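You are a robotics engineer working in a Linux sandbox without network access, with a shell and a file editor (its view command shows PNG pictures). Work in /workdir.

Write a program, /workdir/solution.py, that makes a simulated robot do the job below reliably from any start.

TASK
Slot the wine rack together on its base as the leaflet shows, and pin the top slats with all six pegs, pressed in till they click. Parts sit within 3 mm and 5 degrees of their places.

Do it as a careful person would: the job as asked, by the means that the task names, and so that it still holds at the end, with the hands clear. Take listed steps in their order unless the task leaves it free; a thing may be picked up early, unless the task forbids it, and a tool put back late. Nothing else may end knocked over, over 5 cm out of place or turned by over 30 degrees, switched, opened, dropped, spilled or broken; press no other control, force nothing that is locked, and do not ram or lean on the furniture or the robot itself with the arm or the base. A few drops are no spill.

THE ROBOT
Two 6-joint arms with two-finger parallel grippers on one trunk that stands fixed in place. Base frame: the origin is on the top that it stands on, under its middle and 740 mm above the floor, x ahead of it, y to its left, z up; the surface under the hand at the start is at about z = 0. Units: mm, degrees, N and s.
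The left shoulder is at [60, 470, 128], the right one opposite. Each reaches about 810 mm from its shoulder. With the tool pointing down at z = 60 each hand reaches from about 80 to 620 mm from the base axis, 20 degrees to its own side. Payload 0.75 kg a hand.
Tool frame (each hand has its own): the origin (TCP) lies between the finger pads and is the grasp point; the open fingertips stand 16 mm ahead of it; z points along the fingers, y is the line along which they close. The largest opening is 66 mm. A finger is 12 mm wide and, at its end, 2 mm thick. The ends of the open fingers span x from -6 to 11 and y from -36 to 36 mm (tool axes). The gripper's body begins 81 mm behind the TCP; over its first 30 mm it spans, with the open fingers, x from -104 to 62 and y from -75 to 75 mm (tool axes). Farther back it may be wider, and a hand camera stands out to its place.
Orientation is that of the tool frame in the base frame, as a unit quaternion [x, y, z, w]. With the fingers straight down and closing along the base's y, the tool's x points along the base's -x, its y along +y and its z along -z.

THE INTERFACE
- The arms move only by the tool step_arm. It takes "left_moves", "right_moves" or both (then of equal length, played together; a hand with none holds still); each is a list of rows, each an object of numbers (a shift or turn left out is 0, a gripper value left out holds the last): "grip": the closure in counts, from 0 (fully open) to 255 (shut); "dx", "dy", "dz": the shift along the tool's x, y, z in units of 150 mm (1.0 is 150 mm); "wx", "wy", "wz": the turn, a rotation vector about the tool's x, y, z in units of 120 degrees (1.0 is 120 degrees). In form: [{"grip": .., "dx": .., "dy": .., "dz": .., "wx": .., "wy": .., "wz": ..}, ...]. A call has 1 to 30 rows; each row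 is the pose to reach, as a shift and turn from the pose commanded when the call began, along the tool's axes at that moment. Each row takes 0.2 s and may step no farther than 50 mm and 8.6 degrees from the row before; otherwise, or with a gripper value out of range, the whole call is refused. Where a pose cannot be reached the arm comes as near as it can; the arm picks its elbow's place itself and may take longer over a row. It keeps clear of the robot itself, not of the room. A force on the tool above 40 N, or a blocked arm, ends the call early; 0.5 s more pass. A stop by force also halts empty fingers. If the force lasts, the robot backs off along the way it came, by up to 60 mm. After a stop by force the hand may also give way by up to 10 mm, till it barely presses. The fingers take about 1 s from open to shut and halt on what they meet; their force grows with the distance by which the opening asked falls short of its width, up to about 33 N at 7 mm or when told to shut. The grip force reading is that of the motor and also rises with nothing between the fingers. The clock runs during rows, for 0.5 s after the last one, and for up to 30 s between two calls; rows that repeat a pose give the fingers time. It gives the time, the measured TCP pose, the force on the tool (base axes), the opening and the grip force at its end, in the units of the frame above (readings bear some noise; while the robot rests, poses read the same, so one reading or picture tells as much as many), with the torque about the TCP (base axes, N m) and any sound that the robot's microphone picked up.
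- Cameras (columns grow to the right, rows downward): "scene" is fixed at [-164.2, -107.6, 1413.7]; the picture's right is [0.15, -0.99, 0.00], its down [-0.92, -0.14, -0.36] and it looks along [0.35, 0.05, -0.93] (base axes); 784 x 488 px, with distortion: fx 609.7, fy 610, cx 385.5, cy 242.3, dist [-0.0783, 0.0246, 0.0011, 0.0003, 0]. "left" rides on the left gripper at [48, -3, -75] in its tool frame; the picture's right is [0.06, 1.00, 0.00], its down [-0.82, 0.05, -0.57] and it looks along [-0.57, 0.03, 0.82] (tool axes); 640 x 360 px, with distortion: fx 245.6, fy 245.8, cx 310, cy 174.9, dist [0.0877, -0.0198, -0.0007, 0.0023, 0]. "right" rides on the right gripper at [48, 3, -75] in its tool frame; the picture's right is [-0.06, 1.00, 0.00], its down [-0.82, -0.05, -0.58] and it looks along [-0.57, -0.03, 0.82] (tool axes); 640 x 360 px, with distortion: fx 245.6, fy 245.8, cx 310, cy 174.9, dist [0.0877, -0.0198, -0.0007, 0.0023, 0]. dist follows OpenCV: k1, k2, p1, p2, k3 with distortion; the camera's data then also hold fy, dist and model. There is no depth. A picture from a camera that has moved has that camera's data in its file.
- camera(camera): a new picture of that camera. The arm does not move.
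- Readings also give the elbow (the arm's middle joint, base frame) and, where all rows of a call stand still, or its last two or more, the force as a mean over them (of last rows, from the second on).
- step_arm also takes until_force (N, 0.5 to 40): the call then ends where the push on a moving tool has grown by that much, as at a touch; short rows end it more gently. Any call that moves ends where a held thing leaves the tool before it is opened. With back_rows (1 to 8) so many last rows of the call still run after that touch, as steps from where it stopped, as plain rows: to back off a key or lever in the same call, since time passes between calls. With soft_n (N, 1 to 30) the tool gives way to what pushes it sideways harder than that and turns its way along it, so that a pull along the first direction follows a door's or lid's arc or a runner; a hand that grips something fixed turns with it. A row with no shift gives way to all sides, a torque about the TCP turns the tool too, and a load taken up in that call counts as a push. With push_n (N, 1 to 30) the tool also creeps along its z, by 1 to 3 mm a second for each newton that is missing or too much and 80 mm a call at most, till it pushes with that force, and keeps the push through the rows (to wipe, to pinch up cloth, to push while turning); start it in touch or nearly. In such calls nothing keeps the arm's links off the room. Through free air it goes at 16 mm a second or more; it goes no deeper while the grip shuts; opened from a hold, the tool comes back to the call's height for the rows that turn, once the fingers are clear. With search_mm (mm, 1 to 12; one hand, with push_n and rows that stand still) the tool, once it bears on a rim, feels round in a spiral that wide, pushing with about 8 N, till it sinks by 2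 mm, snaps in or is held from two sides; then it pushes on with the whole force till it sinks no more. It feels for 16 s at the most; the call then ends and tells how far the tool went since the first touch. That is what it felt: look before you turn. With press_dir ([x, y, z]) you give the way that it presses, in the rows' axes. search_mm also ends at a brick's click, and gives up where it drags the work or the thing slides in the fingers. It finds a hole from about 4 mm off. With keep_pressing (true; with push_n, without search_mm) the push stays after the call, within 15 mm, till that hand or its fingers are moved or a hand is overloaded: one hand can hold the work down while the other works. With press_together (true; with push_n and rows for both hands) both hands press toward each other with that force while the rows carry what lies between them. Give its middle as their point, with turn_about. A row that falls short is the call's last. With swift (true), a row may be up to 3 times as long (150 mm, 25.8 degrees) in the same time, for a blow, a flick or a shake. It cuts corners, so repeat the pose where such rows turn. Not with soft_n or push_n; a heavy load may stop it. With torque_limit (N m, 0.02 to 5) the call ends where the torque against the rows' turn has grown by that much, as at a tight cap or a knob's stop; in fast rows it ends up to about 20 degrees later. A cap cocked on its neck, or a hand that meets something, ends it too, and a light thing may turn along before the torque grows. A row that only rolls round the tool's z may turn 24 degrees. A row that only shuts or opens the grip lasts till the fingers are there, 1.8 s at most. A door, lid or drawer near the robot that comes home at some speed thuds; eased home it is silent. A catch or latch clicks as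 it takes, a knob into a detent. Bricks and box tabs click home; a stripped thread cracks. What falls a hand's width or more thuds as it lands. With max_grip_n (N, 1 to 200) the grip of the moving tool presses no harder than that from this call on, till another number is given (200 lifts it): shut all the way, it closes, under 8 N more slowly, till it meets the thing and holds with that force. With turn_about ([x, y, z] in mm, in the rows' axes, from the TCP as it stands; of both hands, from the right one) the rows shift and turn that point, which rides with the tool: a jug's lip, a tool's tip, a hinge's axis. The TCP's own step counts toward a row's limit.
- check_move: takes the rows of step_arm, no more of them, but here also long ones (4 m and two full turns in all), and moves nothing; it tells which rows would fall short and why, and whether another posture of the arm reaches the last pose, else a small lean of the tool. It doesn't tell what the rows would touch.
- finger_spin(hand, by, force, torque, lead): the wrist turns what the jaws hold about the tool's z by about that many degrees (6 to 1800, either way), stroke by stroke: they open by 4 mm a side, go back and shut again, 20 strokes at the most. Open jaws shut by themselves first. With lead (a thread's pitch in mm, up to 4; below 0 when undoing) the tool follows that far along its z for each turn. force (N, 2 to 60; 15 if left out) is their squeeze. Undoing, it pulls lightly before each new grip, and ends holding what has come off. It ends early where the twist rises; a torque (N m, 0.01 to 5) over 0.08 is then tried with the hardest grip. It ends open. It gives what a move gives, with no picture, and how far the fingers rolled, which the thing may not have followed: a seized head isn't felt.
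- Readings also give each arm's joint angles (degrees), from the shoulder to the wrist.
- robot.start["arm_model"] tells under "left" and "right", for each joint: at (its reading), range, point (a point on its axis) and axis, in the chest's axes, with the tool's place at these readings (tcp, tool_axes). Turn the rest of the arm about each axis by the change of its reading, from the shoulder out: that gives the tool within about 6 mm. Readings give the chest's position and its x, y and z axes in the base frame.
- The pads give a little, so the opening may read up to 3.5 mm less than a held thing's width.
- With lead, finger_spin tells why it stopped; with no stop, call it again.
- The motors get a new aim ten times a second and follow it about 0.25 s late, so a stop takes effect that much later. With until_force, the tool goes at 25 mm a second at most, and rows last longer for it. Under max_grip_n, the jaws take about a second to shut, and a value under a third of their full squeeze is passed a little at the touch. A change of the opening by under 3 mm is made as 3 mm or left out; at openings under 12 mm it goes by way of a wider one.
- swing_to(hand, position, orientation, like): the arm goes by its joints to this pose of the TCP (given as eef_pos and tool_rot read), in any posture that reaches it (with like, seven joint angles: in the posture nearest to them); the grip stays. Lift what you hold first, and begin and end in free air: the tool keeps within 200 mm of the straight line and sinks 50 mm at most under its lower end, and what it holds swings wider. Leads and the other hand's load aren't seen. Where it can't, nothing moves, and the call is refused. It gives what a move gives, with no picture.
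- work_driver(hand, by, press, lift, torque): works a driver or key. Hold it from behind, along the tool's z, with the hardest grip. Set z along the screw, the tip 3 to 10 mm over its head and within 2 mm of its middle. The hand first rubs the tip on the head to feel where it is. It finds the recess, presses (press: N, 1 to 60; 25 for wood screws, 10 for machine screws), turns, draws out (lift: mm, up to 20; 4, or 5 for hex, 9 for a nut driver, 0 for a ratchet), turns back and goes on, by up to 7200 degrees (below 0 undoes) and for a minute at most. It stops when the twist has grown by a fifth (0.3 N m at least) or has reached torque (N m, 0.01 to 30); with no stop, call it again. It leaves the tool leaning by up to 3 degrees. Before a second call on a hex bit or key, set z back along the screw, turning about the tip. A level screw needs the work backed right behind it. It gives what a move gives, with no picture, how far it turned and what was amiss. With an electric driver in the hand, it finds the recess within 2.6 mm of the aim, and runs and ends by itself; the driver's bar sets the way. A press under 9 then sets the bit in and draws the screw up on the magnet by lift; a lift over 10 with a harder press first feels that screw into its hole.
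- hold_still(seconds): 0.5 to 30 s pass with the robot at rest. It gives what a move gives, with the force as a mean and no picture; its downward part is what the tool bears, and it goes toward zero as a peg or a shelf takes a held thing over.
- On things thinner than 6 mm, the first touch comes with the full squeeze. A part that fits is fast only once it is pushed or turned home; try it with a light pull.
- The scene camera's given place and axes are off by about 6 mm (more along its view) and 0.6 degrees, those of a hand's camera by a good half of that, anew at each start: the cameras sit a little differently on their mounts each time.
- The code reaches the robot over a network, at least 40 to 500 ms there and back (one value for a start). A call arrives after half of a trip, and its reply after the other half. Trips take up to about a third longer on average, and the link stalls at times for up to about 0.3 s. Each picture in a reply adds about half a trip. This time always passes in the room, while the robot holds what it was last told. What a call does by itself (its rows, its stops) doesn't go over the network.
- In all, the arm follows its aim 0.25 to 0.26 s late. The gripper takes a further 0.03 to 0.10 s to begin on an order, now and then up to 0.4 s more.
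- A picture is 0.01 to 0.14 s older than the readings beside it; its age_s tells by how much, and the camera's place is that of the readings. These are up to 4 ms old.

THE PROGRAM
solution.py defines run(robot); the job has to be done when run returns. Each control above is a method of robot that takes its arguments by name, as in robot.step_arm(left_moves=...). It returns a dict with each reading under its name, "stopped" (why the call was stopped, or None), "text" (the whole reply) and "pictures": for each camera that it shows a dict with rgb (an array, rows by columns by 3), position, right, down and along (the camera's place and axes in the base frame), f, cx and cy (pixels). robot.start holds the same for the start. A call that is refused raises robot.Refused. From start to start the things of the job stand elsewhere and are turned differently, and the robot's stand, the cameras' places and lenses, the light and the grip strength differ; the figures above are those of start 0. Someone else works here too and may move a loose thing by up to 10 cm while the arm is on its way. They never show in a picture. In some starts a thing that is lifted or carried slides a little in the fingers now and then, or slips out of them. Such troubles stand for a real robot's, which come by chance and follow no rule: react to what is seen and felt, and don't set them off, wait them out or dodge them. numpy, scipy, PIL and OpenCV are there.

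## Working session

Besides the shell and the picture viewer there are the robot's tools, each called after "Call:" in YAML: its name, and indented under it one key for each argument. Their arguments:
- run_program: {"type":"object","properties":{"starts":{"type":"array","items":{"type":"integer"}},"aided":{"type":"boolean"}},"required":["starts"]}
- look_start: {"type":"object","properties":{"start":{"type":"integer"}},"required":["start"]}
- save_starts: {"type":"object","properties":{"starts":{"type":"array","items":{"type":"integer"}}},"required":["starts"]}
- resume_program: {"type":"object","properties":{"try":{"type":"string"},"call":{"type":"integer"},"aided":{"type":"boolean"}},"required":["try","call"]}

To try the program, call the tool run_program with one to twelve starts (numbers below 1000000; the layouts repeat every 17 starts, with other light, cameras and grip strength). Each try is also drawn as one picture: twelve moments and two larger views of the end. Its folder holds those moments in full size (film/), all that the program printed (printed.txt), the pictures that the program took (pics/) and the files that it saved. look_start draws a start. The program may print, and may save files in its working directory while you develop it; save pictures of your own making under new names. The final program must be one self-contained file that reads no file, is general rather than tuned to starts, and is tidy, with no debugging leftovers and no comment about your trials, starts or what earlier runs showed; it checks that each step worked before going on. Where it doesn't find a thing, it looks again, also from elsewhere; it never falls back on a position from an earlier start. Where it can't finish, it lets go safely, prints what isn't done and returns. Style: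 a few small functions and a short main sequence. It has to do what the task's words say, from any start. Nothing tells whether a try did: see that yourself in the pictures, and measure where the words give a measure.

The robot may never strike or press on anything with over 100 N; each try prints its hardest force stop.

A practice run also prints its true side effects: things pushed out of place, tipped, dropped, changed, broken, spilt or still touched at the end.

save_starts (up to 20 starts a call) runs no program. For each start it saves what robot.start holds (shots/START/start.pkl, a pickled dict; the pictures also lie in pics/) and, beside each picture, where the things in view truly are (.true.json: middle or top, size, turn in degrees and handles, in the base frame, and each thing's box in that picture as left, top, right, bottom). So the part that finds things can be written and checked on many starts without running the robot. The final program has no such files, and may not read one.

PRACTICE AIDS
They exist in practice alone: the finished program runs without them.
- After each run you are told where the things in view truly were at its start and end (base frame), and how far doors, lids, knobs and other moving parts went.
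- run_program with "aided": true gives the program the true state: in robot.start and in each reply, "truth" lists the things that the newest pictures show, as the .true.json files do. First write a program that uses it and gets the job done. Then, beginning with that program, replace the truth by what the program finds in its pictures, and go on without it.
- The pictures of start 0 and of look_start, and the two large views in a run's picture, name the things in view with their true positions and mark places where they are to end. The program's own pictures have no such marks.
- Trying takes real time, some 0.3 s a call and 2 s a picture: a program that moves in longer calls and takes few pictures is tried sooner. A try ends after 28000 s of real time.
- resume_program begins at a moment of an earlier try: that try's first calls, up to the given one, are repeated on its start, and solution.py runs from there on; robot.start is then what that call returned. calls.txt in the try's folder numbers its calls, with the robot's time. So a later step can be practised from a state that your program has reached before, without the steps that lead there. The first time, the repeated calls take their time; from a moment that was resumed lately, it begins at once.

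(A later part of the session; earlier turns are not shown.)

Call:
run_program:
  starts: [161,162,163,164,165,166,167,168,169,170,171,172]

```text
start 161: the program ran to its end; ended at 1165 s after 725 calls; force stops 0; side effects: none; picture: runs/049_start161/film.png
truly, at the start (base frame, mm): wine rack base middle [350.0, 145.0, 18.0], turned 3.0 degrees; scalloped rail middle [205.0, 489.0, 28.0], turned -111.0 degrees; scalloped rail middle [294.0, 387.0, 28.0], turned -85.0 degrees; notched side board middle [147.0, -48.0, 38.0], turned -88.0 degrees; notched side board middle [292.0, -75.0, 38.0], turned -90.0 degrees; scalloped rail middle [516.0, 275.0, 28.0], turned 93.0 degrees; scalloped rail middle [376.0, 438.0, 28.0], turned -82.0 degrees; drilled side board middle [334.0, -105.0, 38.0], turned -92.0 degrees; drilled side board middle [383.0, -105.0, 38.0], turned -85.0 degrees; top slat middle [115.0, 220.0, 6.0], turned 80.0 degrees; top slat middle [462.0, 430.0, 6.0], turned -89.0 degrees; top slat middle [350.0, -255.0, 6.0], turned 0.0 degrees; oak peg middle [205.0, -39.0, 6.0], turned -152.0 degrees; oak peg middle [536.0, 40.0, 6.0], turned 154.0 degrees; oak peg middle [525.0, -292.0, 6.0], turned -64.0 degrees; oak peg middle [350.0, -362.0, 6.0], turned -81.0 degrees
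truly, at the end (base frame, mm): wine rack base middle [350.0, 145.0, 18.0], turned 3.0 degrees; scalloped rail middle [352.0, 87.0, 148.0], turned 4.0 degrees; scalloped rail middle [346.0, 203.0, 148.0], turned 3.0 degrees; notched side board middle [244.0, 139.0, 98.0], turned -87.0 degrees; notched side board middle [454.0, 151.0, 98.0], turned -87.0 degrees; scalloped rail middle [346.0, 203.0, 48.0], turned -177.0 degrees; scalloped rail middle [353.0, 87.0, 48.0], turned 3.0 degrees; drilled side board middle [453.0, 152.0, 198.0], turned -87.0 degrees; drilled side board middle [244.0, 139.0, 198.0], turned -87.0 degrees; top slat middle [352.0, 90.0, 239.0], turned 4.0 degrees; top slat middle [345.0, 201.0, 239.0], turned 4.0 degrees; top slat middle [348.0, 145.0, 239.0], turned 4.0 degrees; oak peg middle [247.0, 83.0, 238.0], turned -68.0 degrees; oak peg middle [450.0, 208.0, 239.0], turned 124.0 degrees; oak peg middle [456.0, 96.0, 239.0], turned -118.0 degrees; oak peg middle [244.0, 139.0, 238.0], turned -71.0 degrees
The rack is built and pinned.

start 162: the program ran to its end; ended at 1404 s after 773 calls; force stops 0; side effects: none; picture: runs/049_start162/film.png
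truly, at the start (base frame, mm): wine rack base middle [360.0, 69.0, 18.0], turned -91.0 degrees; scalloped rail middle [149.0, 186.0, 28.0], turned -84.0 degrees; scalloped rail middle [267.0, 368.0, 28.0], turned -94.0 degrees; notched side board middle [130.0, -60.0, 38.0], turned -107.0 degrees; notched side board middle [221.0, -156.0, 38.0], turned -90.0 degrees; scalloped rail middle [349.0, 327.0, 28.0], turned -90.0 degrees; scalloped rail middle [516.0, 259.0, 28.0], turned -85.0 degrees; drilled side board middle [340.0, -147.0, 38.0], turned -99.0 degrees; drilled side board middle [409.0, -148.0, 38.0], turned -86.0 degrees; top slat middle [223.0, 84.0, 6.0], turned -93.0 degrees; top slat middle [420.0, 414.0, 6.0], turned -81.0 degrees; top slat middle [267.0, -313.0, 6.0], turned -174.0 degrees; oak peg middle [327.0, -398.0, 6.0], turned -11.0 degrees; oak peg middle [565.0, -99.0, 7.0], turned 167.0 degrees; oak peg middle [717.0, -79.0, 6.0], turned -105.0 degrees; oak peg middle [541.0, -144.0, 6.0], turned -123.0 degrees
truly, at the end (base frame, mm): wine rack base middle [360.0, 70.0, 18.0], turned -91.0 degrees; scalloped rail middle [301.0, 70.0, 148.0], turned -91.0 degrees; scalloped rail middle [417.0, 68.0, 148.0], turned 89.0 degrees; notched side board middle [361.0, 174.0, 98.0], turned -1.0 degrees; notched side board middle [357.0, -35.0, 98.0], turned -1.0 degrees; scalloped rail middle [417.0, 69.0, 48.0], turned -91.0 degrees; scalloped rail middle [301.0, 71.0, 48.0], turned -91.0 degrees; drilled side board middle [360.0, 174.0, 198.0], turned -1.0 degrees; drilled side board middle [357.0, -36.0, 198.0], turned 179.0 degrees; top slat middle [358.0, 69.0, 239.0], turned 89.0 degrees; top slat middle [303.0, 70.0, 239.0],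 turned 89.0 degrees; top slat middle [414.0, 68.0, 239.0], turned 89.0 degrees; oak peg middle [301.0, -35.0, 238.0], turned -76.0 degrees; oak peg middle [360.0, 174.0, 238.0], turned 5.0 degrees; oak peg middle [304.0, 175.0, 238.0], turned 92.0 degrees; oak peg middle [416.0, 173.0, 238.0], turned 107.0 degrees
The rack is built and pinned.

start 163: the program ran to its end; ended at 1556 s after 798 calls; force stops 0; side effects: none; picture: runs/049_start163/film.png
truly, at the start (base frame, mm): wine rack base middle [360.0, -10.0, 18.0], turned -90.0 degrees; scalloped rail middle [134.0, 267.0, 28.0], turned 72.0 degrees; scalloped rail middle [276.0, 273.0, 28.0], turned -85.0 degrees; notched side board middle [229.0, -290.0, 38.0], turned -73.0 degrees; notched side board middle [291.0, -290.0, 38.0], turned -95.0 degrees; scalloped rail middle [344.0, 264.0, 28.0], turned -87.0 degrees; scalloped rail middle [402.0, 298.0, 28.0], turned -85.0 degrees; drilled side board middle [338.0, -249.0, 38.0], turned -91.0 degrees; drilled side board middle [383.0, -230.0, 38.0], turned -84.0 degrees; top slat middle [192.0, -57.0, 6.0], turned -93.0 degrees; top slat middle [458.0, 304.0, 6.0], turned -90.0 degrees; top slat middle [471.0, -502.0, 6.0], turned 118.0 degrees; oak peg middle [516.0, -132.0, 6.0], turned -77.0 degrees; oak peg middle [527.0, 89.0, 6.0], turned -40.0 degrees; oak peg middle [519.0, 18.0, 6.0], turned -119.0 degrees; oak peg middle [457.0, 137.0, 6.0], turned 7.0 degrees
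truly, at the end (base frame, mm): wine rack base middle [360.0, -10.0, 18.0], turned -90.0 degrees; scalloped rail middle [417.0, -10.0, 148.0], turned -90.0 degrees; scalloped rail middle [301.0, -10.0, 148.0], turned 90.0 degrees; notched side board middle [359.0, -115.0, 98.0], turned -180.0 degrees; notched side board middle [359.0, 95.0, 98.0], turned -180.0 degrees; scalloped rail middle [417.0, -10.0, 48.0], turned 90.0 degrees; scalloped rail middle [301.0, -10.0, 48.0], turned -90.0 degrees; drilled side board middle [358.0, -115.0, 198.0], turned -180.0 degrees; drilled side board middle [358.0, 95.0, 198.0], turned -180.0 degrees; top slat middle [359.0, -10.0, 239.0], turned -90.0 degrees; top slat middle [414.0, -10.0, 239.0], turned -90.0 degrees; top slat middle [303.0, -10.0, 239.0], turned -90.0 degrees; oak peg middle [358.0, -115.0, 238.0], turned -76.0 degrees; oak peg middle [302.0, -115.0, 238.0], turned 149.0 degrees; oak peg middle [414.0, 96.0, 238.0], turned 69.0 degrees; oak peg middle [358.0, 95.0, 238.0], turned 75.0 degrees
Trying again, as the arm was stopped in row 6 (left hand): the held thing left the tool; the commanded pose is now the measured one
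The rack is built and pinned.

start 164: the program ran to its end; ended at 566 s after 329 calls; force stops 0; side effects: none; picture: runs/049_start164/film.png
truly, at the start (base frame, mm): wine rack base middle [320.0, 66.0, 18.0], turned -100.0 degrees; scalloped rail middle [245.0, 341.0, 28.0], turned -97.0 degrees; scalloped rail middle [332.0, 375.0, 28.0], turned -89.0 degrees; notched side board middle [258.0, -170.0, 38.0], turned -90.0 degrees; notched side board middle [298.0, -162.0, 38.0], turned -91.0 degrees; scalloped rail middle [189.0, 248.0, 28.0], turned 89.0 degrees; scalloped rail middle [397.0, 409.0, 28.0], turned -87.0 degrees; drilled side board middle [348.0, -170.0, 38.0], turned -95.0 degrees; drilled side board middle [412.0, -184.0, 38.0], turned -82.0 degrees; top slat middle [114.0, 155.0, 6.0], turned -91.0 degrees; top slat middle [486.0, 484.0, 6.0], turned 102.0 degrees; top slat middle [405.0, -373.0, 6.0], turned -4.0 degrees; oak peg middle [552.0, -21.0, 6.0], turned -36.0 degrees; oak peg middle [607.0, -165.0, 6.0], turned -17.0 degrees; oak peg middle [142.0, -197.0, 6.0], turned -57.0 degrees; oak peg middle [140.0, -125.0, 6.0], turned 163.0 degrees
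truly, at the end (base frame, mm): wine rack base middle [320.0, 66.0, 18.0], turned -99.0 degrees; scalloped rail middle [263.0, 76.0, 148.0], turned -99.0 degrees; scalloped rail middle [378.0, 57.0, 48.0], turned 81.0 degrees; notched side board middle [338.0, 170.0, 98.0], turned -9.0 degrees; notched side board middle [303.0, -38.0, 98.0], turned 171.0 degrees; scalloped rail middle [378.0, 57.0, 148.0], turned -99.0 degrees; scalloped rail middle [263.0, 76.0, 48.0], turned -99.0 degrees; drilled side board middle [164.0, 78.0, 38.0], turned -92.0 degrees; drilled side board middle [303.0, -37.0, 198.0], turned 171.0 degrees; top slat middle [114.0, 155.0, 6.0], turned -91.0 degrees; top slat middle [486.0, 484.0, 6.0], turned 102.0 degrees; top slat middle [405.0, -373.0, 6.0], turned -4.0 degrees; oak peg middle [498.0, -287.0, 7.0], turned 68.0 degrees; oak peg middle [607.0, -165.0, 6.0], turned -17.0 degrees; oak peg middle [142.0, -197.0, 6.0], turned -57.0 degrees; oak peg middle [140.0, -125.0, 6.0], turned 163.0 degrees
Trying again, as no way for the left arm
Trying again, as no way for the left arm
Trying again, as no way for the left arm
Trying again, as no way for the left arm
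Trying again, as no way for the left arm
Trying again, as no way for the left arm
Trying again, as no way for the left arm
Trying again, as no way for the left arm
Trying again, as no way for the left arm
Not in place: drilled board, slat, slat, slat, peg, peg, peg, peg, peg, peg

start 165: the program ran to its end; ended at 1301 s after 752 calls; force stops 0; side effects: none; picture: runs/049_start165/film.png
truly, at the start (base frame, mm): wine rack base middle [358.0, 103.0, 18.0], turned -95.0 degrees; scalloped rail middle [237.0, 358.0, 28.0], turned -122.0 degrees; scalloped rail middle [122.0, 51.0, 28.0], turned -105.0 degrees; notched side board middle [241.0, -194.0, 38.0], turned -102.0 degrees; notched side board middle [303.0, -147.0, 38.0], turned -95.0 degrees; scalloped rail middle [335.0, 386.0, 28.0], turned -91.0 degrees; scalloped rail middle [388.0, 400.0, 28.0], turned -87.0 degrees; drilled side board middle [353.0, -157.0, 38.0], turned -96.0 degrees; drilled side board middle [400.0, -160.0, 38.0], turned -90.0 degrees; top slat middle [204.0, 66.0, 6.0], turned -93.0 degrees; top slat middle [459.0, 408.0, 6.0], turned -97.0 degrees; top slat middle [423.0, -317.0, 6.0], turned 11.0 degrees; oak peg middle [532.0, 77.0, 6.0], turned -58.0 degrees; oak peg middle [501.0, -43.0, 6.0], turned 17.0 degrees; oak peg middle [457.0, -49.0, 6.0], turned 39.0 degrees; oak peg middle [594.0, 135.0, 6.0], turned 98.0 degrees
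truly, at the end (base frame, mm): wine rack base middle [358.0, 103.0, 18.0], turned -95.0 degrees; scalloped rail middle [415.0, 97.0, 148.0], turned -95.0 degrees; scalloped rail middle [300.0, 108.0, 148.0], turned -95.0 degrees; notched side board middle [348.0, -2.0, 98.0], turned 175.0 degrees; notched side board middle [367.0, 207.0, 98.0], turned -5.0 degrees; scalloped rail middle [416.0, 98.0, 48.0], turned -95.0 degrees; scalloped rail middle [300.0, 108.0, 48.0], turned -95.0 degrees; drilled side board middle [367.0, 207.0, 198.0], turned -5.0 degrees; drilled side board middle [348.0, -2.0, 198.0], turned 175.0 degrees; top slat middle [357.0, 102.0, 239.0], turned -95.0 degrees; top slat middle [302.0, 108.0, 239.0], turned -95.0 degrees; top slat middle [413.0, 96.0, 239.0], turned 85.0 degrees; oak peg middle [367.0, 207.0, 238.0], turned 120.0 degrees; oak peg middle [347.0, -2.0, 238.0], turned -94.0 degrees; oak peg middle [292.0, 3.0, 238.0], turned -99.0 degrees; oak peg middle [312.0, 212.0, 238.0], turned 112.0 degrees
The rack is built and pinned.

start 166: the program ran to its end; ended at 1262 s after 784 calls; force stops 0; side effects: none; picture: runs/049_start166/film.png
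truly, at the start (base frame, mm): wine rack base middle [362.0, 63.0, 18.0], turned -93.0 degrees; scalloped rail middle [264.0, 401.0, 28.0], turned -86.0 degrees; scalloped rail middle [145.0, 283.0, 28.0], turned -107.0 degrees; notched side board middle [246.0, -162.0, 38.0], turned -94.0 degrees; notched side board middle [171.0, -93.0, 38.0], turned -89.0 degrees; scalloped rail middle [330.0, 325.0, 28.0], turned -100.0 degrees; scalloped rail middle [400.0, 480.0, 28.0], turned 89.0 degrees; drilled side board middle [351.0, -155.0, 38.0], turned -84.0 degrees; drilled side board middle [400.0, -160.0, 38.0], turned -90.0 degrees; top slat middle [226.0, 81.0, 6.0], turned -92.0 degrees; top slat middle [486.0, 328.0, 6.0], turned 106.0 degrees; top slat middle [424.0, -360.0, 6.0], turned -11.0 degrees; oak peg middle [523.0, 155.0, 6.0], turned -55.0 degrees; oak peg middle [621.0, -95.0, 6.0], turned -99.0 degrees; oak peg middle [533.0, 65.0, 6.0], turned 155.0 degrees; oak peg middle [564.0, -176.0, 6.0], turned -29.0 degrees
truly, at the end (base frame, mm): wine rack base middle [363.0, 63.0, 18.0], turned -93.0 degrees; scalloped rail middle [304.0, 66.0, 148.0], turned 87.0 degrees; scalloped rail middle [420.0, 60.0, 148.0], turned 87.0 degrees; notched side board middle [357.0, -42.0, 98.0], turned -3.0 degrees; notched side board middle [367.0, 168.0, 98.0], turned -3.0 degrees; scalloped rail middle [420.0, 60.0, 48.0], turned -93.0 degrees; scalloped rail middle [304.0, 66.0, 48.0], turned -93.0 degrees; drilled side board middle [356.0, -42.0, 198.0], turned 177.0 degrees; drilled side board middle [366.0, 168.0, 198.0], turned 177.0 degrees; top slat middle [305.0, 66.0, 239.0], turned 87.0 degrees; top slat middle [417.0, 60.0, 239.0], turned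 87.0 degrees; top slat middle [361.0, 63.0, 239.0], turned -93.0 degrees; oak peg middle [366.0, 168.0, 239.0], turned 103.0 degrees; oak peg middle [412.0, -45.0, 239.0], turned -79.0 degrees; oak peg middle [422.0, 165.0, 238.0], turned 88.0 degrees; oak peg middle [300.0, -39.0, 238.0], turned -96.0 degrees
Trying again, as the arm was stopped in row 7 (left hand): the held thing left the tool; the commanded pose is now the measured one
The rack is built and pinned.

start 167: the program ran to its end; ended at 1642 s after 787 calls; force stops 0; side effects: none; picture: runs/049_start167/film.png
truly, at the start (base frame, mm): wine rack base middle [365.0, 150.0, 18.0], turned -86.0 degrees; scalloped rail middle [181.0, 482.0, 28.0], turned -92.0 degrees; scalloped rail middle [262.0, 429.0, 28.0], turned -103.0 degrees; notched side board middle [120.0, -23.0, 38.0], turned -100.0 degrees; notched side board middle [279.0, -81.0, 38.0], turned -98.0 degrees; scalloped rail middle [330.0, 438.0, 28.0], turned -92.0 degrees; scalloped rail middle [376.0, 454.0, 28.0], turned -88.0 degrees; drilled side board middle [325.0, -130.0, 38.0], turned -91.0 degrees; drilled side board middle [422.0, -129.0, 38.0], turned -89.0 degrees; top slat middle [125.0, 208.0, 6.0], turned 106.0 degrees; top slat middle [433.0, 527.0, 6.0], turned -92.0 degrees; top slat middle [471.0, -382.0, 6.0], turned -31.0 degrees; oak peg middle [221.0, -99.0, 6.0], turned -167.0 degrees; oak peg middle [134.0, -212.0, 6.0], turned -126.0 degrees; oak peg middle [534.0, 61.0, 6.0], turned -60.0 degrees; oak peg middle [619.0, 194.0, 6.0], turned 31.0 degrees
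truly, at the end (base frame, mm): wine rack base middle [366.0, 150.0, 18.0], turned -86.0 degrees; scalloped rail middle [423.0, 155.0, 148.0], turned -86.0 degrees; scalloped rail middle [308.0, 146.0, 48.0], turned 94.0 degrees; notched side board middle [373.0, 46.0, 98.0], turned 4.0 degrees; notched side board middle [358.0, 255.0, 98.0], turned 4.0 degrees; scalloped rail middle [307.0, 146.0, 148.0], turned -86.0 degrees; scalloped rail middle [424.0, 154.0, 48.0], turned 94.0 degrees; drilled side board middle [357.0, 256.0, 198.0], turned 4.0 degrees; drilled side board middle [372.0, 46.0, 198.0], turned -176.0 degrees; top slat middle [420.0, 155.0, 239.0], turned -86.0 degrees; top slat middle [308.0, 147.0, 239.0], turned 94.0 degrees; top slat middle [364.0, 151.0, 239.0], turned 94.0 degrees; oak peg middle [372.0, 46.0, 239.0], turned -103.0 degrees; oak peg middle [301.0, 252.0, 238.0], turned 123.0 degrees; oak peg middle [428.0, 50.0, 239.0], turned -87.0 degrees; oak peg middle [316.0, 42.0, 239.0], turned 68.0 degrees
The rack is built and pinned.

start 168: the program ran to its end; ended at 1134 s after 694 calls; force stops 0; side effects: none; picture: runs/049_start168/film.png
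truly, at the start (base frame, mm): wine rack base middle [436.0, -13.0, 18.0], turned 101.0 degrees; scalloped rail middle [240.0, 201.0, 28.0], turned -87.0 degrees; scalloped rail middle [310.0, 308.0, 28.0], turned 95.0 degrees; notched side board middle [245.0, -255.0, 38.0], turned -89.0 degrees; notched side board middle [304.0, -258.0, 38.0], turned -91.0 degrees; scalloped rail middle [147.0, 207.0, 28.0], turned 73.0 degrees; scalloped rail middle [378.0, 290.0, 28.0], turned -90.0 degrees; drilled side board middle [339.0, -249.0, 38.0], turned -89.0 degrees; drilled side board middle [388.0, -250.0, 38.0], turned -87.0 degrees; top slat middle [78.0, -176.0, 6.0], turned 99.0 degrees; top slat middle [478.0, 301.0, 6.0], turned 85.0 degrees; top slat middle [244.0, -501.0, 6.0], turned 72.0 degrees; oak peg middle [594.0, -97.0, 6.0], turned 5.0 degrees; oak peg middle [259.0, -44.0, 6.0], turned -16.0 degrees; oak peg middle [385.0, -418.0, 6.0], turned -21.0 degrees; oak peg middle [568.0, -385.0, 6.0], turned -124.0 degrees
truly, at the end (base frame, mm): wine rack base middle [436.0, -13.0, 18.0], turned 101.0 degrees; scalloped rail middle [493.0, -2.0, 48.0], turned 101.0 degrees; scalloped rail middle [378.0, -24.0, 148.0], turned -79.0 degrees; notched side board middle [455.0, -116.0, 98.0], turned -169.0 degrees; notched side board middle [415.0, 90.0, 98.0], turned 11.0 degrees; scalloped rail middle [492.0, -2.0, 148.0], turned 101.0 degrees; scalloped rail middle [379.0, -24.0, 48.0], turned -79.0 degrees; drilled side board middle [454.0, -116.0, 198.0], turned -169.0 degrees; drilled side board middle [415.0, 91.0, 198.0], turned -169.0 degrees; top slat middle [489.0, -2.0, 239.0], turned 101.0 degrees; top slat middle [379.0, -23.0, 239.0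], turned 101.0 degrees; top slat middle [434.0, -12.0, 239.0], turned 101.0 degrees; oak peg middle [359.0, 80.0, 238.0], turned 104.0 degrees; oak peg middle [509.0, -105.0, 239.0], turned -107.0 degrees; oak peg middle [414.0, 91.0, 238.0], turned -157.0 degrees; oak peg middle [399.0, -126.0, 238.0], turned -109.0 degrees
The rack is built and pinned.

start 169: the program ran to its end; ended at 1448 s after 805 calls; force stops 0; side effects: none; picture: runs/049_start169/film.png
truly, at the start (base frame, mm): wine rack base middle [339.0, -3.0, 18.0], turned -90.0 degrees; scalloped rail middle [205.0, 282.0, 28.0], turned -88.0 degrees; scalloped rail middle [264.0, 261.0, 28.0], turned -89.0 degrees; notched side board middle [244.0, -229.0, 38.0], turned -100.0 degrees; notched side board middle [307.0, -302.0, 38.0], turned -91.0 degrees; scalloped rail middle [113.0, 153.0, 28.0], turned 81.0 degrees; scalloped rail middle [306.0, 264.0, 28.0], turned 89.0 degrees; drilled side board middle [346.0, -270.0, 38.0], turned -89.0 degrees; drilled side board middle [405.0, -298.0, 38.0], turned -76.0 degrees; top slat middle [155.0, -117.0, 6.0], turned 76.0 degrees; top slat middle [412.0, 348.0, 6.0], turned -121.0 degrees; top slat middle [362.0, -466.0, 6.0], turned 2.0 degrees; oak peg middle [574.0, 53.0, 6.0], turned -47.0 degrees; oak peg middle [563.0, -314.0, 6.0], turned 91.0 degrees; oak peg middle [466.0, 22.0, 6.0], turned 51.0 degrees; oak peg middle [554.0, -81.0, 6.0], turned 50.0 degrees
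truly, at the end (base frame, mm): wine rack base middle [340.0, -4.0, 18.0], turned -90.0 degrees; scalloped rail middle [398.0, -4.0, 48.0], turned 90.0 degrees; scalloped rail middle [281.0, -5.0, 148.0], turned 90.0 degrees; notched side board middle [340.0, -109.0, 98.0], turned -180.0 degrees; notched side board middle [339.0, 101.0, 98.0], turned -180.0 degrees; scalloped rail middle [282.0, -4.0, 48.0], turned 90.0 degrees; scalloped rail middle [397.0, -4.0, 148.0], turned 90.0 degrees; drilled side board middle [338.0, 101.0, 198.0], turned -180.0 degrees; drilled side board middle [339.0, -110.0, 198.0], turned -180.0 degrees; top slat middle [339.0, -4.0, 239.0], turned 90.0 degrees; top slat middle [283.0, -5.0, 239.0], turned 90.0 degrees; top slat middle [394.0, -4.0, 239.0], turned -90.0 degrees; oak peg middle [338.0, 101.0, 238.0], turned 76.0 degrees; oak peg middle [283.0, -110.0, 238.0], turned -92.0 degrees; oak peg middle [339.0, -110.0, 238.0], turned -106.0 degrees; oak peg middle [394.0, 101.0, 238.0], turned 77.0 degrees
The rack is built and pinned.

start 170: the program ran to its end; ended at 1470 s after 805 calls; force stops 0; side effects: none; picture: runs/049_start170/film.png
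truly, at the start (base frame, mm): wine rack base middle [357.0, 8.0, 18.0], turned -86.0 degrees; scalloped rail middle [87.0, 217.0, 28.0], turned -75.0 degrees; scalloped rail middle [368.0, 327.0, 28.0], turned -91.0 degrees; notched side board middle [322.0, -264.0, 38.0], turned -90.0 degrees; notched side board middle [276.0, -294.0, 38.0], turned -86.0 degrees; scalloped rail middle [280.0, 294.0, 28.0], turned -76.0 degrees; scalloped rail middle [513.0, 163.0, 28.0], turned -98.0 degrees; drilled side board middle [363.0, -217.0, 38.0], turned -95.0 degrees; drilled side board middle [405.0, -255.0, 38.0], turned -90.0 degrees; top slat middle [191.0, 18.0, 6.0], turned -90.0 degrees; top slat middle [441.0, 270.0, 6.0], turned -94.0 degrees; top slat middle [94.0, -207.0, 6.0], turned 88.0 degrees; oak peg middle [580.0, -183.0, 6.0], turned -70.0 degrees; oak peg middle [612.0, -237.0, 6.0], turned 11.0 degrees; oak peg middle [605.0, -115.0, 6.0], turned -37.0 degrees; oak peg middle [479.0, -12.0, 6.0], turned 161.0 degrees
truly, at the end (base frame, mm): wine rack base middle [357.0, 7.0, 18.0], turned -86.0 degrees; scalloped rail middle [414.0, 11.0, 148.0], turned 94.0 degrees; scalloped rail middle [299.0, 3.0, 48.0], turned -86.0 degrees; notched side board middle [349.0, 112.0, 98.0], turned 4.0 degrees; notched side board middle [363.0, -97.0, 98.0], turned -176.0 degrees; scalloped rail middle [298.0, 4.0, 148.0], turned -86.0 degrees; scalloped rail middle [414.0, 11.0, 48.0], turned -86.0 degrees; drilled side board middle [348.0, 113.0, 198.0], turned 4.0 degrees; drilled side board middle [362.0, -97.0, 198.0], turned -176.0 degrees; top slat middle [355.0, 8.0, 239.0], turned -86.0 degrees; top slat middle [300.0, 4.0, 239.0], turned -86.0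 degrees; top slat middle [411.0, 12.0, 239.0], turned 94.0 degrees; oak peg middle [348.0, 113.0, 238.0], turned 99.0 degrees; oak peg middle [292.0, 109.0, 238.0], turned 93.0 degrees; oak peg middle [418.0, -93.0, 238.0], turned -79.0 degrees; oak peg middle [404.0, 117.0, 239.0], turned -106.0 degrees
Trying again, as the arm was stopped in row 12 (right hand): the held thing left the tool; the commanded pose is now the measured one
The rack is built and pinned.

start 171: the program ran to its end; ended at 1620 s after 804 calls; force stops 0; side effects: none; picture: runs/049_start171/film.png
truly, at the start (base frame, mm): wine rack base middle [370.0, 142.0, 18.0], turned -88.0 degrees; scalloped rail middle [236.0, 435.0, 28.0], turned -90.0 degrees; scalloped rail middle [275.0, 420.0, 28.0], turned -90.0 degrees; notched side board middle [237.0, -75.0, 38.0], turned -79.0 degrees; scalloped rail middle [432.0, 405.0, 28.0], turned 101.0 degrees; scalloped rail middle [346.0, 416.0, 28.0], turned -76.0 degrees; drilled side board middle [331.0, -76.0, 38.0], turned -98.0 degrees; drilled side board middle [398.0, -96.0, 38.0], turned -104.0 degrees; top slat middle [177.0, 273.0, 6.0], turned -84.0 degrees; top slat middle [512.0, 491.0, 6.0], turned 87.0 degrees; top slat middle [336.0, -287.0, 6.0], turned 167.0 degrees; oak peg middle [245.0, 222.0, 6.0], turned -153.0 degrees; oak peg middle [628.0, 50.0, 6.0], turned -124.0 degrees; oak peg middle [507.0, 27.0, 6.0], turned 80.0 degrees; oak peg middle [610.0, 6.0, 6.0], turned -56.0 degrees; oak peg middle [532.0, 189.0, 6.0], turned -57.0 degrees
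truly, at the end (base frame, mm): wine rack base middle [370.0, 142.0, 18.0], turned -88.0 degrees; scalloped rail middle [427.0, 145.0, 148.0], turned 92.0 degrees; scalloped rail middle [311.0, 142.0, 148.0], turned -88.0 degrees; notched side board middle [366.0, 248.0, 98.0], turned 2.0 degrees; notched side board middle [372.0, 38.0, 98.0], turned 2.0 degrees; scalloped rail middle [311.0, 141.0, 48.0], turned 92.0 degrees; scalloped rail middle [427.0, 144.0, 48.0], turned -88.0 degrees; drilled side board middle [365.0, 249.0, 198.0], turned 2.0 degrees; drilled side board middle [371.0, 39.0, 198.0], turned -178.0 degrees; top slat middle [368.0, 144.0, 239.0], turned 92.0 degrees; top slat middle [312.0, 143.0, 239.0], turned -88.0 degrees; top slat middle [424.0, 145.0, 239.0], turned -88.0 degrees; oak peg middle [315.0, 38.0, 239.0], turned 50.0 degrees; oak peg middle [309.0, 247.0, 238.0], turned 91.0 degrees; oak peg middle [371.0, 39.0, 239.0], turned 160.0 degrees; oak peg middle [365.0, 249.0, 238.0], turned -17.0 degrees
Trying again, as the arm was stopped in row 18 (left hand): the held thing left the tool; the commanded pose is now the measured one
Trying again, as the arm was stopped in row 12 (left hand): the held thing left the tool; the commanded pose is now the measured one
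Trying again, as the peg cannot be pushed free
Trying again, as the peg cannot be pushed free
Trying again, as the peg cannot be pushed free
Trying again, as the peg cannot be pushed free
Trying again, as the peg cannot be pushed free
Trying again, as the peg cannot be pushed free
Trying again, as the peg cannot be pushed free
Trying again, as the peg cannot be pushed free
Not in place: peg

start 172: the program ran to its end; ended at 1607 s after 791 calls; force stops 0; side effects: none; picture: runs/049_start172/film.png
truly, at the start (base frame, mm): wine rack base middle [360.0, 68.0, 18.0], turned -98.0 degrees; scalloped rail middle [104.0, 320.0, 28.0], turned -168.0 degrees; scalloped rail middle [270.0, 395.0, 28.0], turned -94.0 degrees; notched side board middle [193.0, -167.0, 38.0], turned -99.0 degrees; notched side board middle [281.0, -167.0, 38.0], turned -95.0 degrees; scalloped rail middle [337.0, 386.0, 28.0], turned -94.0 degrees; scalloped rail middle [418.0, 417.0, 28.0], turned 104.0 degrees; drilled side board middle [347.0, -156.0, 38.0], turned -97.0 degrees; drilled side board middle [400.0, -160.0, 38.0], turned -90.0 degrees; top slat middle [121.0, 142.0, 6.0], turned -111.0 degrees; top slat middle [502.0, 390.0, 6.0], turned -93.0 degrees; top slat middle [337.0, -394.0, 6.0], turned 133.0 degrees; oak peg middle [480.0, -307.0, 6.0], turned 78.0 degrees; oak peg middle [557.0, -211.0, 6.0], turned 95.0 degrees; oak peg middle [491.0, -32.0, 6.0], turned 160.0 degrees; oak peg middle [513.0, 122.0, 6.0], turned 25.0 degrees
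truly, at the end (base frame, mm): wine rack base middle [360.0, 68.0, 18.0], turned -98.0 degrees; scalloped rail middle [416.0, 60.0, 148.0], turned -98.0 degrees; scalloped rail middle [302.0, 75.0, 148.0], turned 82.0 degrees; notched side board middle [373.0, 172.0, 98.0], turned -8.0 degrees; notched side board middle [345.0, -36.0, 98.0], turned -8.0 degrees; scalloped rail middle [417.0, 60.0, 48.0], turned 82.0 degrees; scalloped rail middle [302.0, 76.0, 48.0], turned 82.0 degrees; drilled side board middle [373.0, 172.0, 198.0], turned 172.0 degrees; drilled side board middle [345.0, -37.0, 198.0], turned 172.0 degrees; top slat middle [414.0, 60.0, 239.0], turned -98.0 degrees; top slat middle [303.0, 75.0, 239.0], turned -98.0 degrees; top slat middle [359.0, 68.0, 239.0], turned 82.0 degrees; oak peg middle [289.0, -29.0, 239.0], turned -98.0 degrees; oak peg middle [317.0, 179.0, 238.0], turned 68.0 degrees; oak peg middle [400.0, -45.0, 239.0], turned -85.0 degrees; oak peg middle [428.0, 164.0, 238.0], turned 109.0 degrees
The rack is built and pinned.
```

```bash
cd /workdir; sed -n 150,259p src/f_plan.py; tail -75 runs/049_start164/calls.txt | awk '{printf "%s:%s:%s ",$1,$2,substr($4,1,2)}'
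```

```text
        tight = np.vstack([ends, exits[gaps(exits) > min(4, gaps(ends).min())]])
        tight_gaps = gaps(tight)
    raise NoWay('no way for the %s arm' % arm.name)


# ---------------------------------------------------------------- choosing grasps

HOVER = 55.0


def backed_off(tool):
    """Where the empty hand comes from and goes back to."""
    return tool @ shift(12 * tool[..., 2, 0], 0, 12 * tool[..., 2, 2] - 38)


def lifted(tool):
    return shift(0, 0, HOVER) @ tool


def over_table(tools):
    """The tool poses, raised where the fingertips would meet the table."""
    tips = tools[..., 2, :] @ np.array([(x, y, 16, 1) for x in TIP_X + TIP_WIDTH / 2 * np.array([-1, 1])
                                        for y in (-10, 10)]).T
    return shift(0, 0, np.maximum(1 - tips.min(-1), 0)) @ tools


def clears_table(tools, openings):
    return (tools[:, 2, 2] < 0.1) & (Room(TABLE).gaps(hand(over_table(tools), openings), 3.0) > 2.5)


class Holds:
    """Ways to hold one kind of part. Each family gives the fingertips' poses in the part's frame, the part's
    thickness there, the opening, the cost, and whether the hold is too rough for anything but moving the part."""

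    def __init__(self, kind, *families):
        tools = np.vstack([family[0] for family in families]) @ shift(-TIP_X, 0, -16)
        columns = np.hstack([np.broadcast_arrays(*family[1:]) for family in families])
        room, pieces = Room([(solid, np.eye(4)) for solid in kind.solids]), hand(tools, columns[1])
        free = (room.gaps(pieces[:2]) > 0.6) & (room.gaps(pieces[2:]) > 3)
        self.tools, self.rough = tools[free], columns[3, free] > 0
        self.thickness, self.openings, self.costs = columns[:3, free]

    def suit(self, T):
        """Tells which holds keep the hand off the table for a part at T."""
        return clears_table(T @ self.tools, self.openings)


def face_holds(kind, offsets):
    """Rails and boards are held well down their faces; where it is tight, nearer to the top and opened less."""
    x, lean, spin, way = combinations(offsets, np.arange(-60, 61, 10.0), (0, 180), range(3))
    depth, reach, opening, cost = np.array([(30, 16, 28, 0), (17, 16, 28, 1), (12, 11, 23, 3)])[way].T
    tips = pointing(x, 0, kind.high[2] - depth, 0, lean, spin) @ shift(0, 0, reach)
    return tips, 15, opening, (lean / 40) ** 2 + (x / 40) ** 2 + cost, False


def ear_holds(kind, notch_at):
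    """One that lies flat is held by a corner, with one finger in the notch next to it."""
    end, lean, spin = combinations((-1, 1), np.arange(15, 61, 5.0), (0, 180))
    ear, (y, z) = kind.high[0] - notch_at - 8, TIP_WIDTH / 2 * np.array([f(np.radians(lean)) for f in (np.cos, np.sin)])
    tips = turn('x', -90) @ pointing(end * (kind.high[0] - ear / 2), y - 7, z - 6, -90, lean, spin)
    sides = [turn('z', a) @ T for a in (0, 180) for T in [np.eye(4), kind.flip][:1 + (kind in REVERSIBLE)]]
    return np.vstack([T @ tips for T in sides]), ear, ear + 8, np.tile((lean / 40) ** 2, len(sides)) + 6, True


def slat_holds():
    x, lean, spin = combinations((-112, -90, -60, -30, 0, 30, 60, 90, 112), np.arange(-60, 61, 10.0), (0, 180))
    tips = pointing(x, 0, 2 + TIP_WIDTH / 2 * np.abs(np.sin(np.radians(lean))), 0, lean, spin)
    return tips, 40, 49, (lean / 40) ** 2 + (x / 40) ** 2, np.abs(x) > 60


def peg_holds():
    """Pegs are held by the head. Held askew, by the shaft or end to end, one can only be brought nearer."""
    ways = [(32.5, skew, 28, abs(skew) / 10) for skew in range(-20, 21, 10)]
    ways += [(15, skew, 22 + abs(skew) / 4, 2 + (skew / 30) ** 2) for skew in range(-60, 61, 10)]
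    ways += [(19.5, skew, 50, 3 + abs(abs(skew) - 90) / 5) for skew in (-80, -70, 70, 80, 90)]
    way, back, lean, spin = combinations(range(len(ways)), (0, 180), np.arange(0, 56, 5.0), (0, 180))
    along, skew, opening, cost = np.array(ways)[way].T
    x, _, z = apply(PEG.rest, along[:, None] * [0, 0, 1]).T
    beyond = (z - 1.5 - TIP_WIDTH / 2 * np.sin(np.radians(lean))) / np.cos(np.radians(lean))
    tips = pointing(x, 0, z, 180 + skew + back, lean, spin) @ shift(0, 0, beyond)
    rough = (cost > 0) | (back > 0) | (lean < 10)
    return inverse(PEG.rest) @ tips, 16, opening, ((lean - 30 * ~rough) / 40) ** 2 + cost, rough


HOLDS = {RAIL: Holds(RAIL, face_holds(RAIL, (-84, 0, 84)), ear_holds(RAIL, HALF_SPAN)),
         **{kind: Holds(kind, face_holds(kind, (-30, 0, 30)), ear_holds(kind, RAIL_GAP)) for kind in BOARDS},
         SLAT: Holds(SLAT, slat_holds()), PEG: Holds(PEG, peg_holds())}


def rate(arm, tools, openings, room=None):
    """How awkward it is to come to each of these tool poses; infinite where it cannot be done."""
    shape, tools = tools.shape[:-2], tools.reshape(-1, 4, 4)
    q = arm.solve(np.array([tools, shift(0, 0, 14) @ tools, lifted(tools), backed_off(tools)]))
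    cost = (6 / (np.minimum(q - LOWEST, HIGHEST - q).min(0) + 3)).sum(1) + np.ptp(q, axis=0).max(1) / 30
    able = np.ptp(q, axis=0).max(1) < 35
    if room and able.any():
        q, opening = q[:, able].reshape(-1, 6), np.tile(np.broadcast_to(openings, shape).ravel()[able], 4)
        gap = (room.gaps(bodies(arm, q, opening), 8.0) * allowed(q, opening)).reshape(4, -1).min(0)
        cost[able] += np.where(gap > 2.5, 2 / np.maximum(gap - 2, 0.5), np.inf)
    return np.where(able, cost, np.inf).reshape(shape)


def rate_holds(arm, kind, poses, room, chosen):
    """For each pose of a part and each hold, what it costs; holds not chosen are left infinite."""
    holds = HOLDS[kind]
    costs = np.full((len(poses), len(holds.costs)), np.inf)
    costs[:, chosen] = rate(arm, poses[:, None] @ holds.tools[chosen], holds.openings[chosen], room)
    return costs + holds.costs / 2


255:431.7:st 256:434.7:st 257:437.3:st 258:438.9:st 259:442.5:st 260:445.9:st 261:446.1:ca 262:446.2:ca 263:448.4:st 264:449.6:st 265:450.9:st 266:451.0:ca 267:451.2:ca 268:452.6:st 269:454.6:st 270:454.8:ca 271:454.9:ca 272:459.4:st 273:460.6:st 274:460.7:ca 275:460.9:ca 276:462.3:st 277:463.3:st 278:465.7:st 279:465.8:ca 280:466.0:ca 281:470.3:st 282:473.8:st 283:474.8:st 284:479.5:st 285:479.6:ca 286:479.8:ca 287:482.3:st 288:483.5:st 289:484.7:st 290:486.0:st 291:488.2:st 292:491.5:st 293:494.4:st 294:498.6:st 295:502.5:st 296:502.6:ca 297:502.8:ca 298:505.0:st 299:506.6:st 300:507.8:st 301:508.9:st 302:511.1:st 303:511.2:ca 304:514.6:st 305:517.7:st 306:518.9:st 307:520.5:sw 308:522.1:sw 309:523.7:sw 310:525.6:sw 311:527.2:sw 312:529.0:sw 313:530.5:sw 314:532.1:sw 315:534.3:st 316:539.0:st 317:542.9:st 318:546.5:st 319:546.7:ca 320:546.8:ca 321:547.9:sw 322:552.8:st 323:557.0:st 324:557.9:sw 325:561.7:st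 326:565.4:st 327:565.5:ca 328:565.7:ca 329:565.8:ca 
```

Call:
save_starts:
  starts: [164,171]

```text
shots/164: start.pkl, pics/000_scene.true.json, pics/000_right.true.json, pics/000_left.true.json
shots/171: start.pkl, pics/000_scene.true.json, pics/000_right.true.json, pics/000_left.true.json
```

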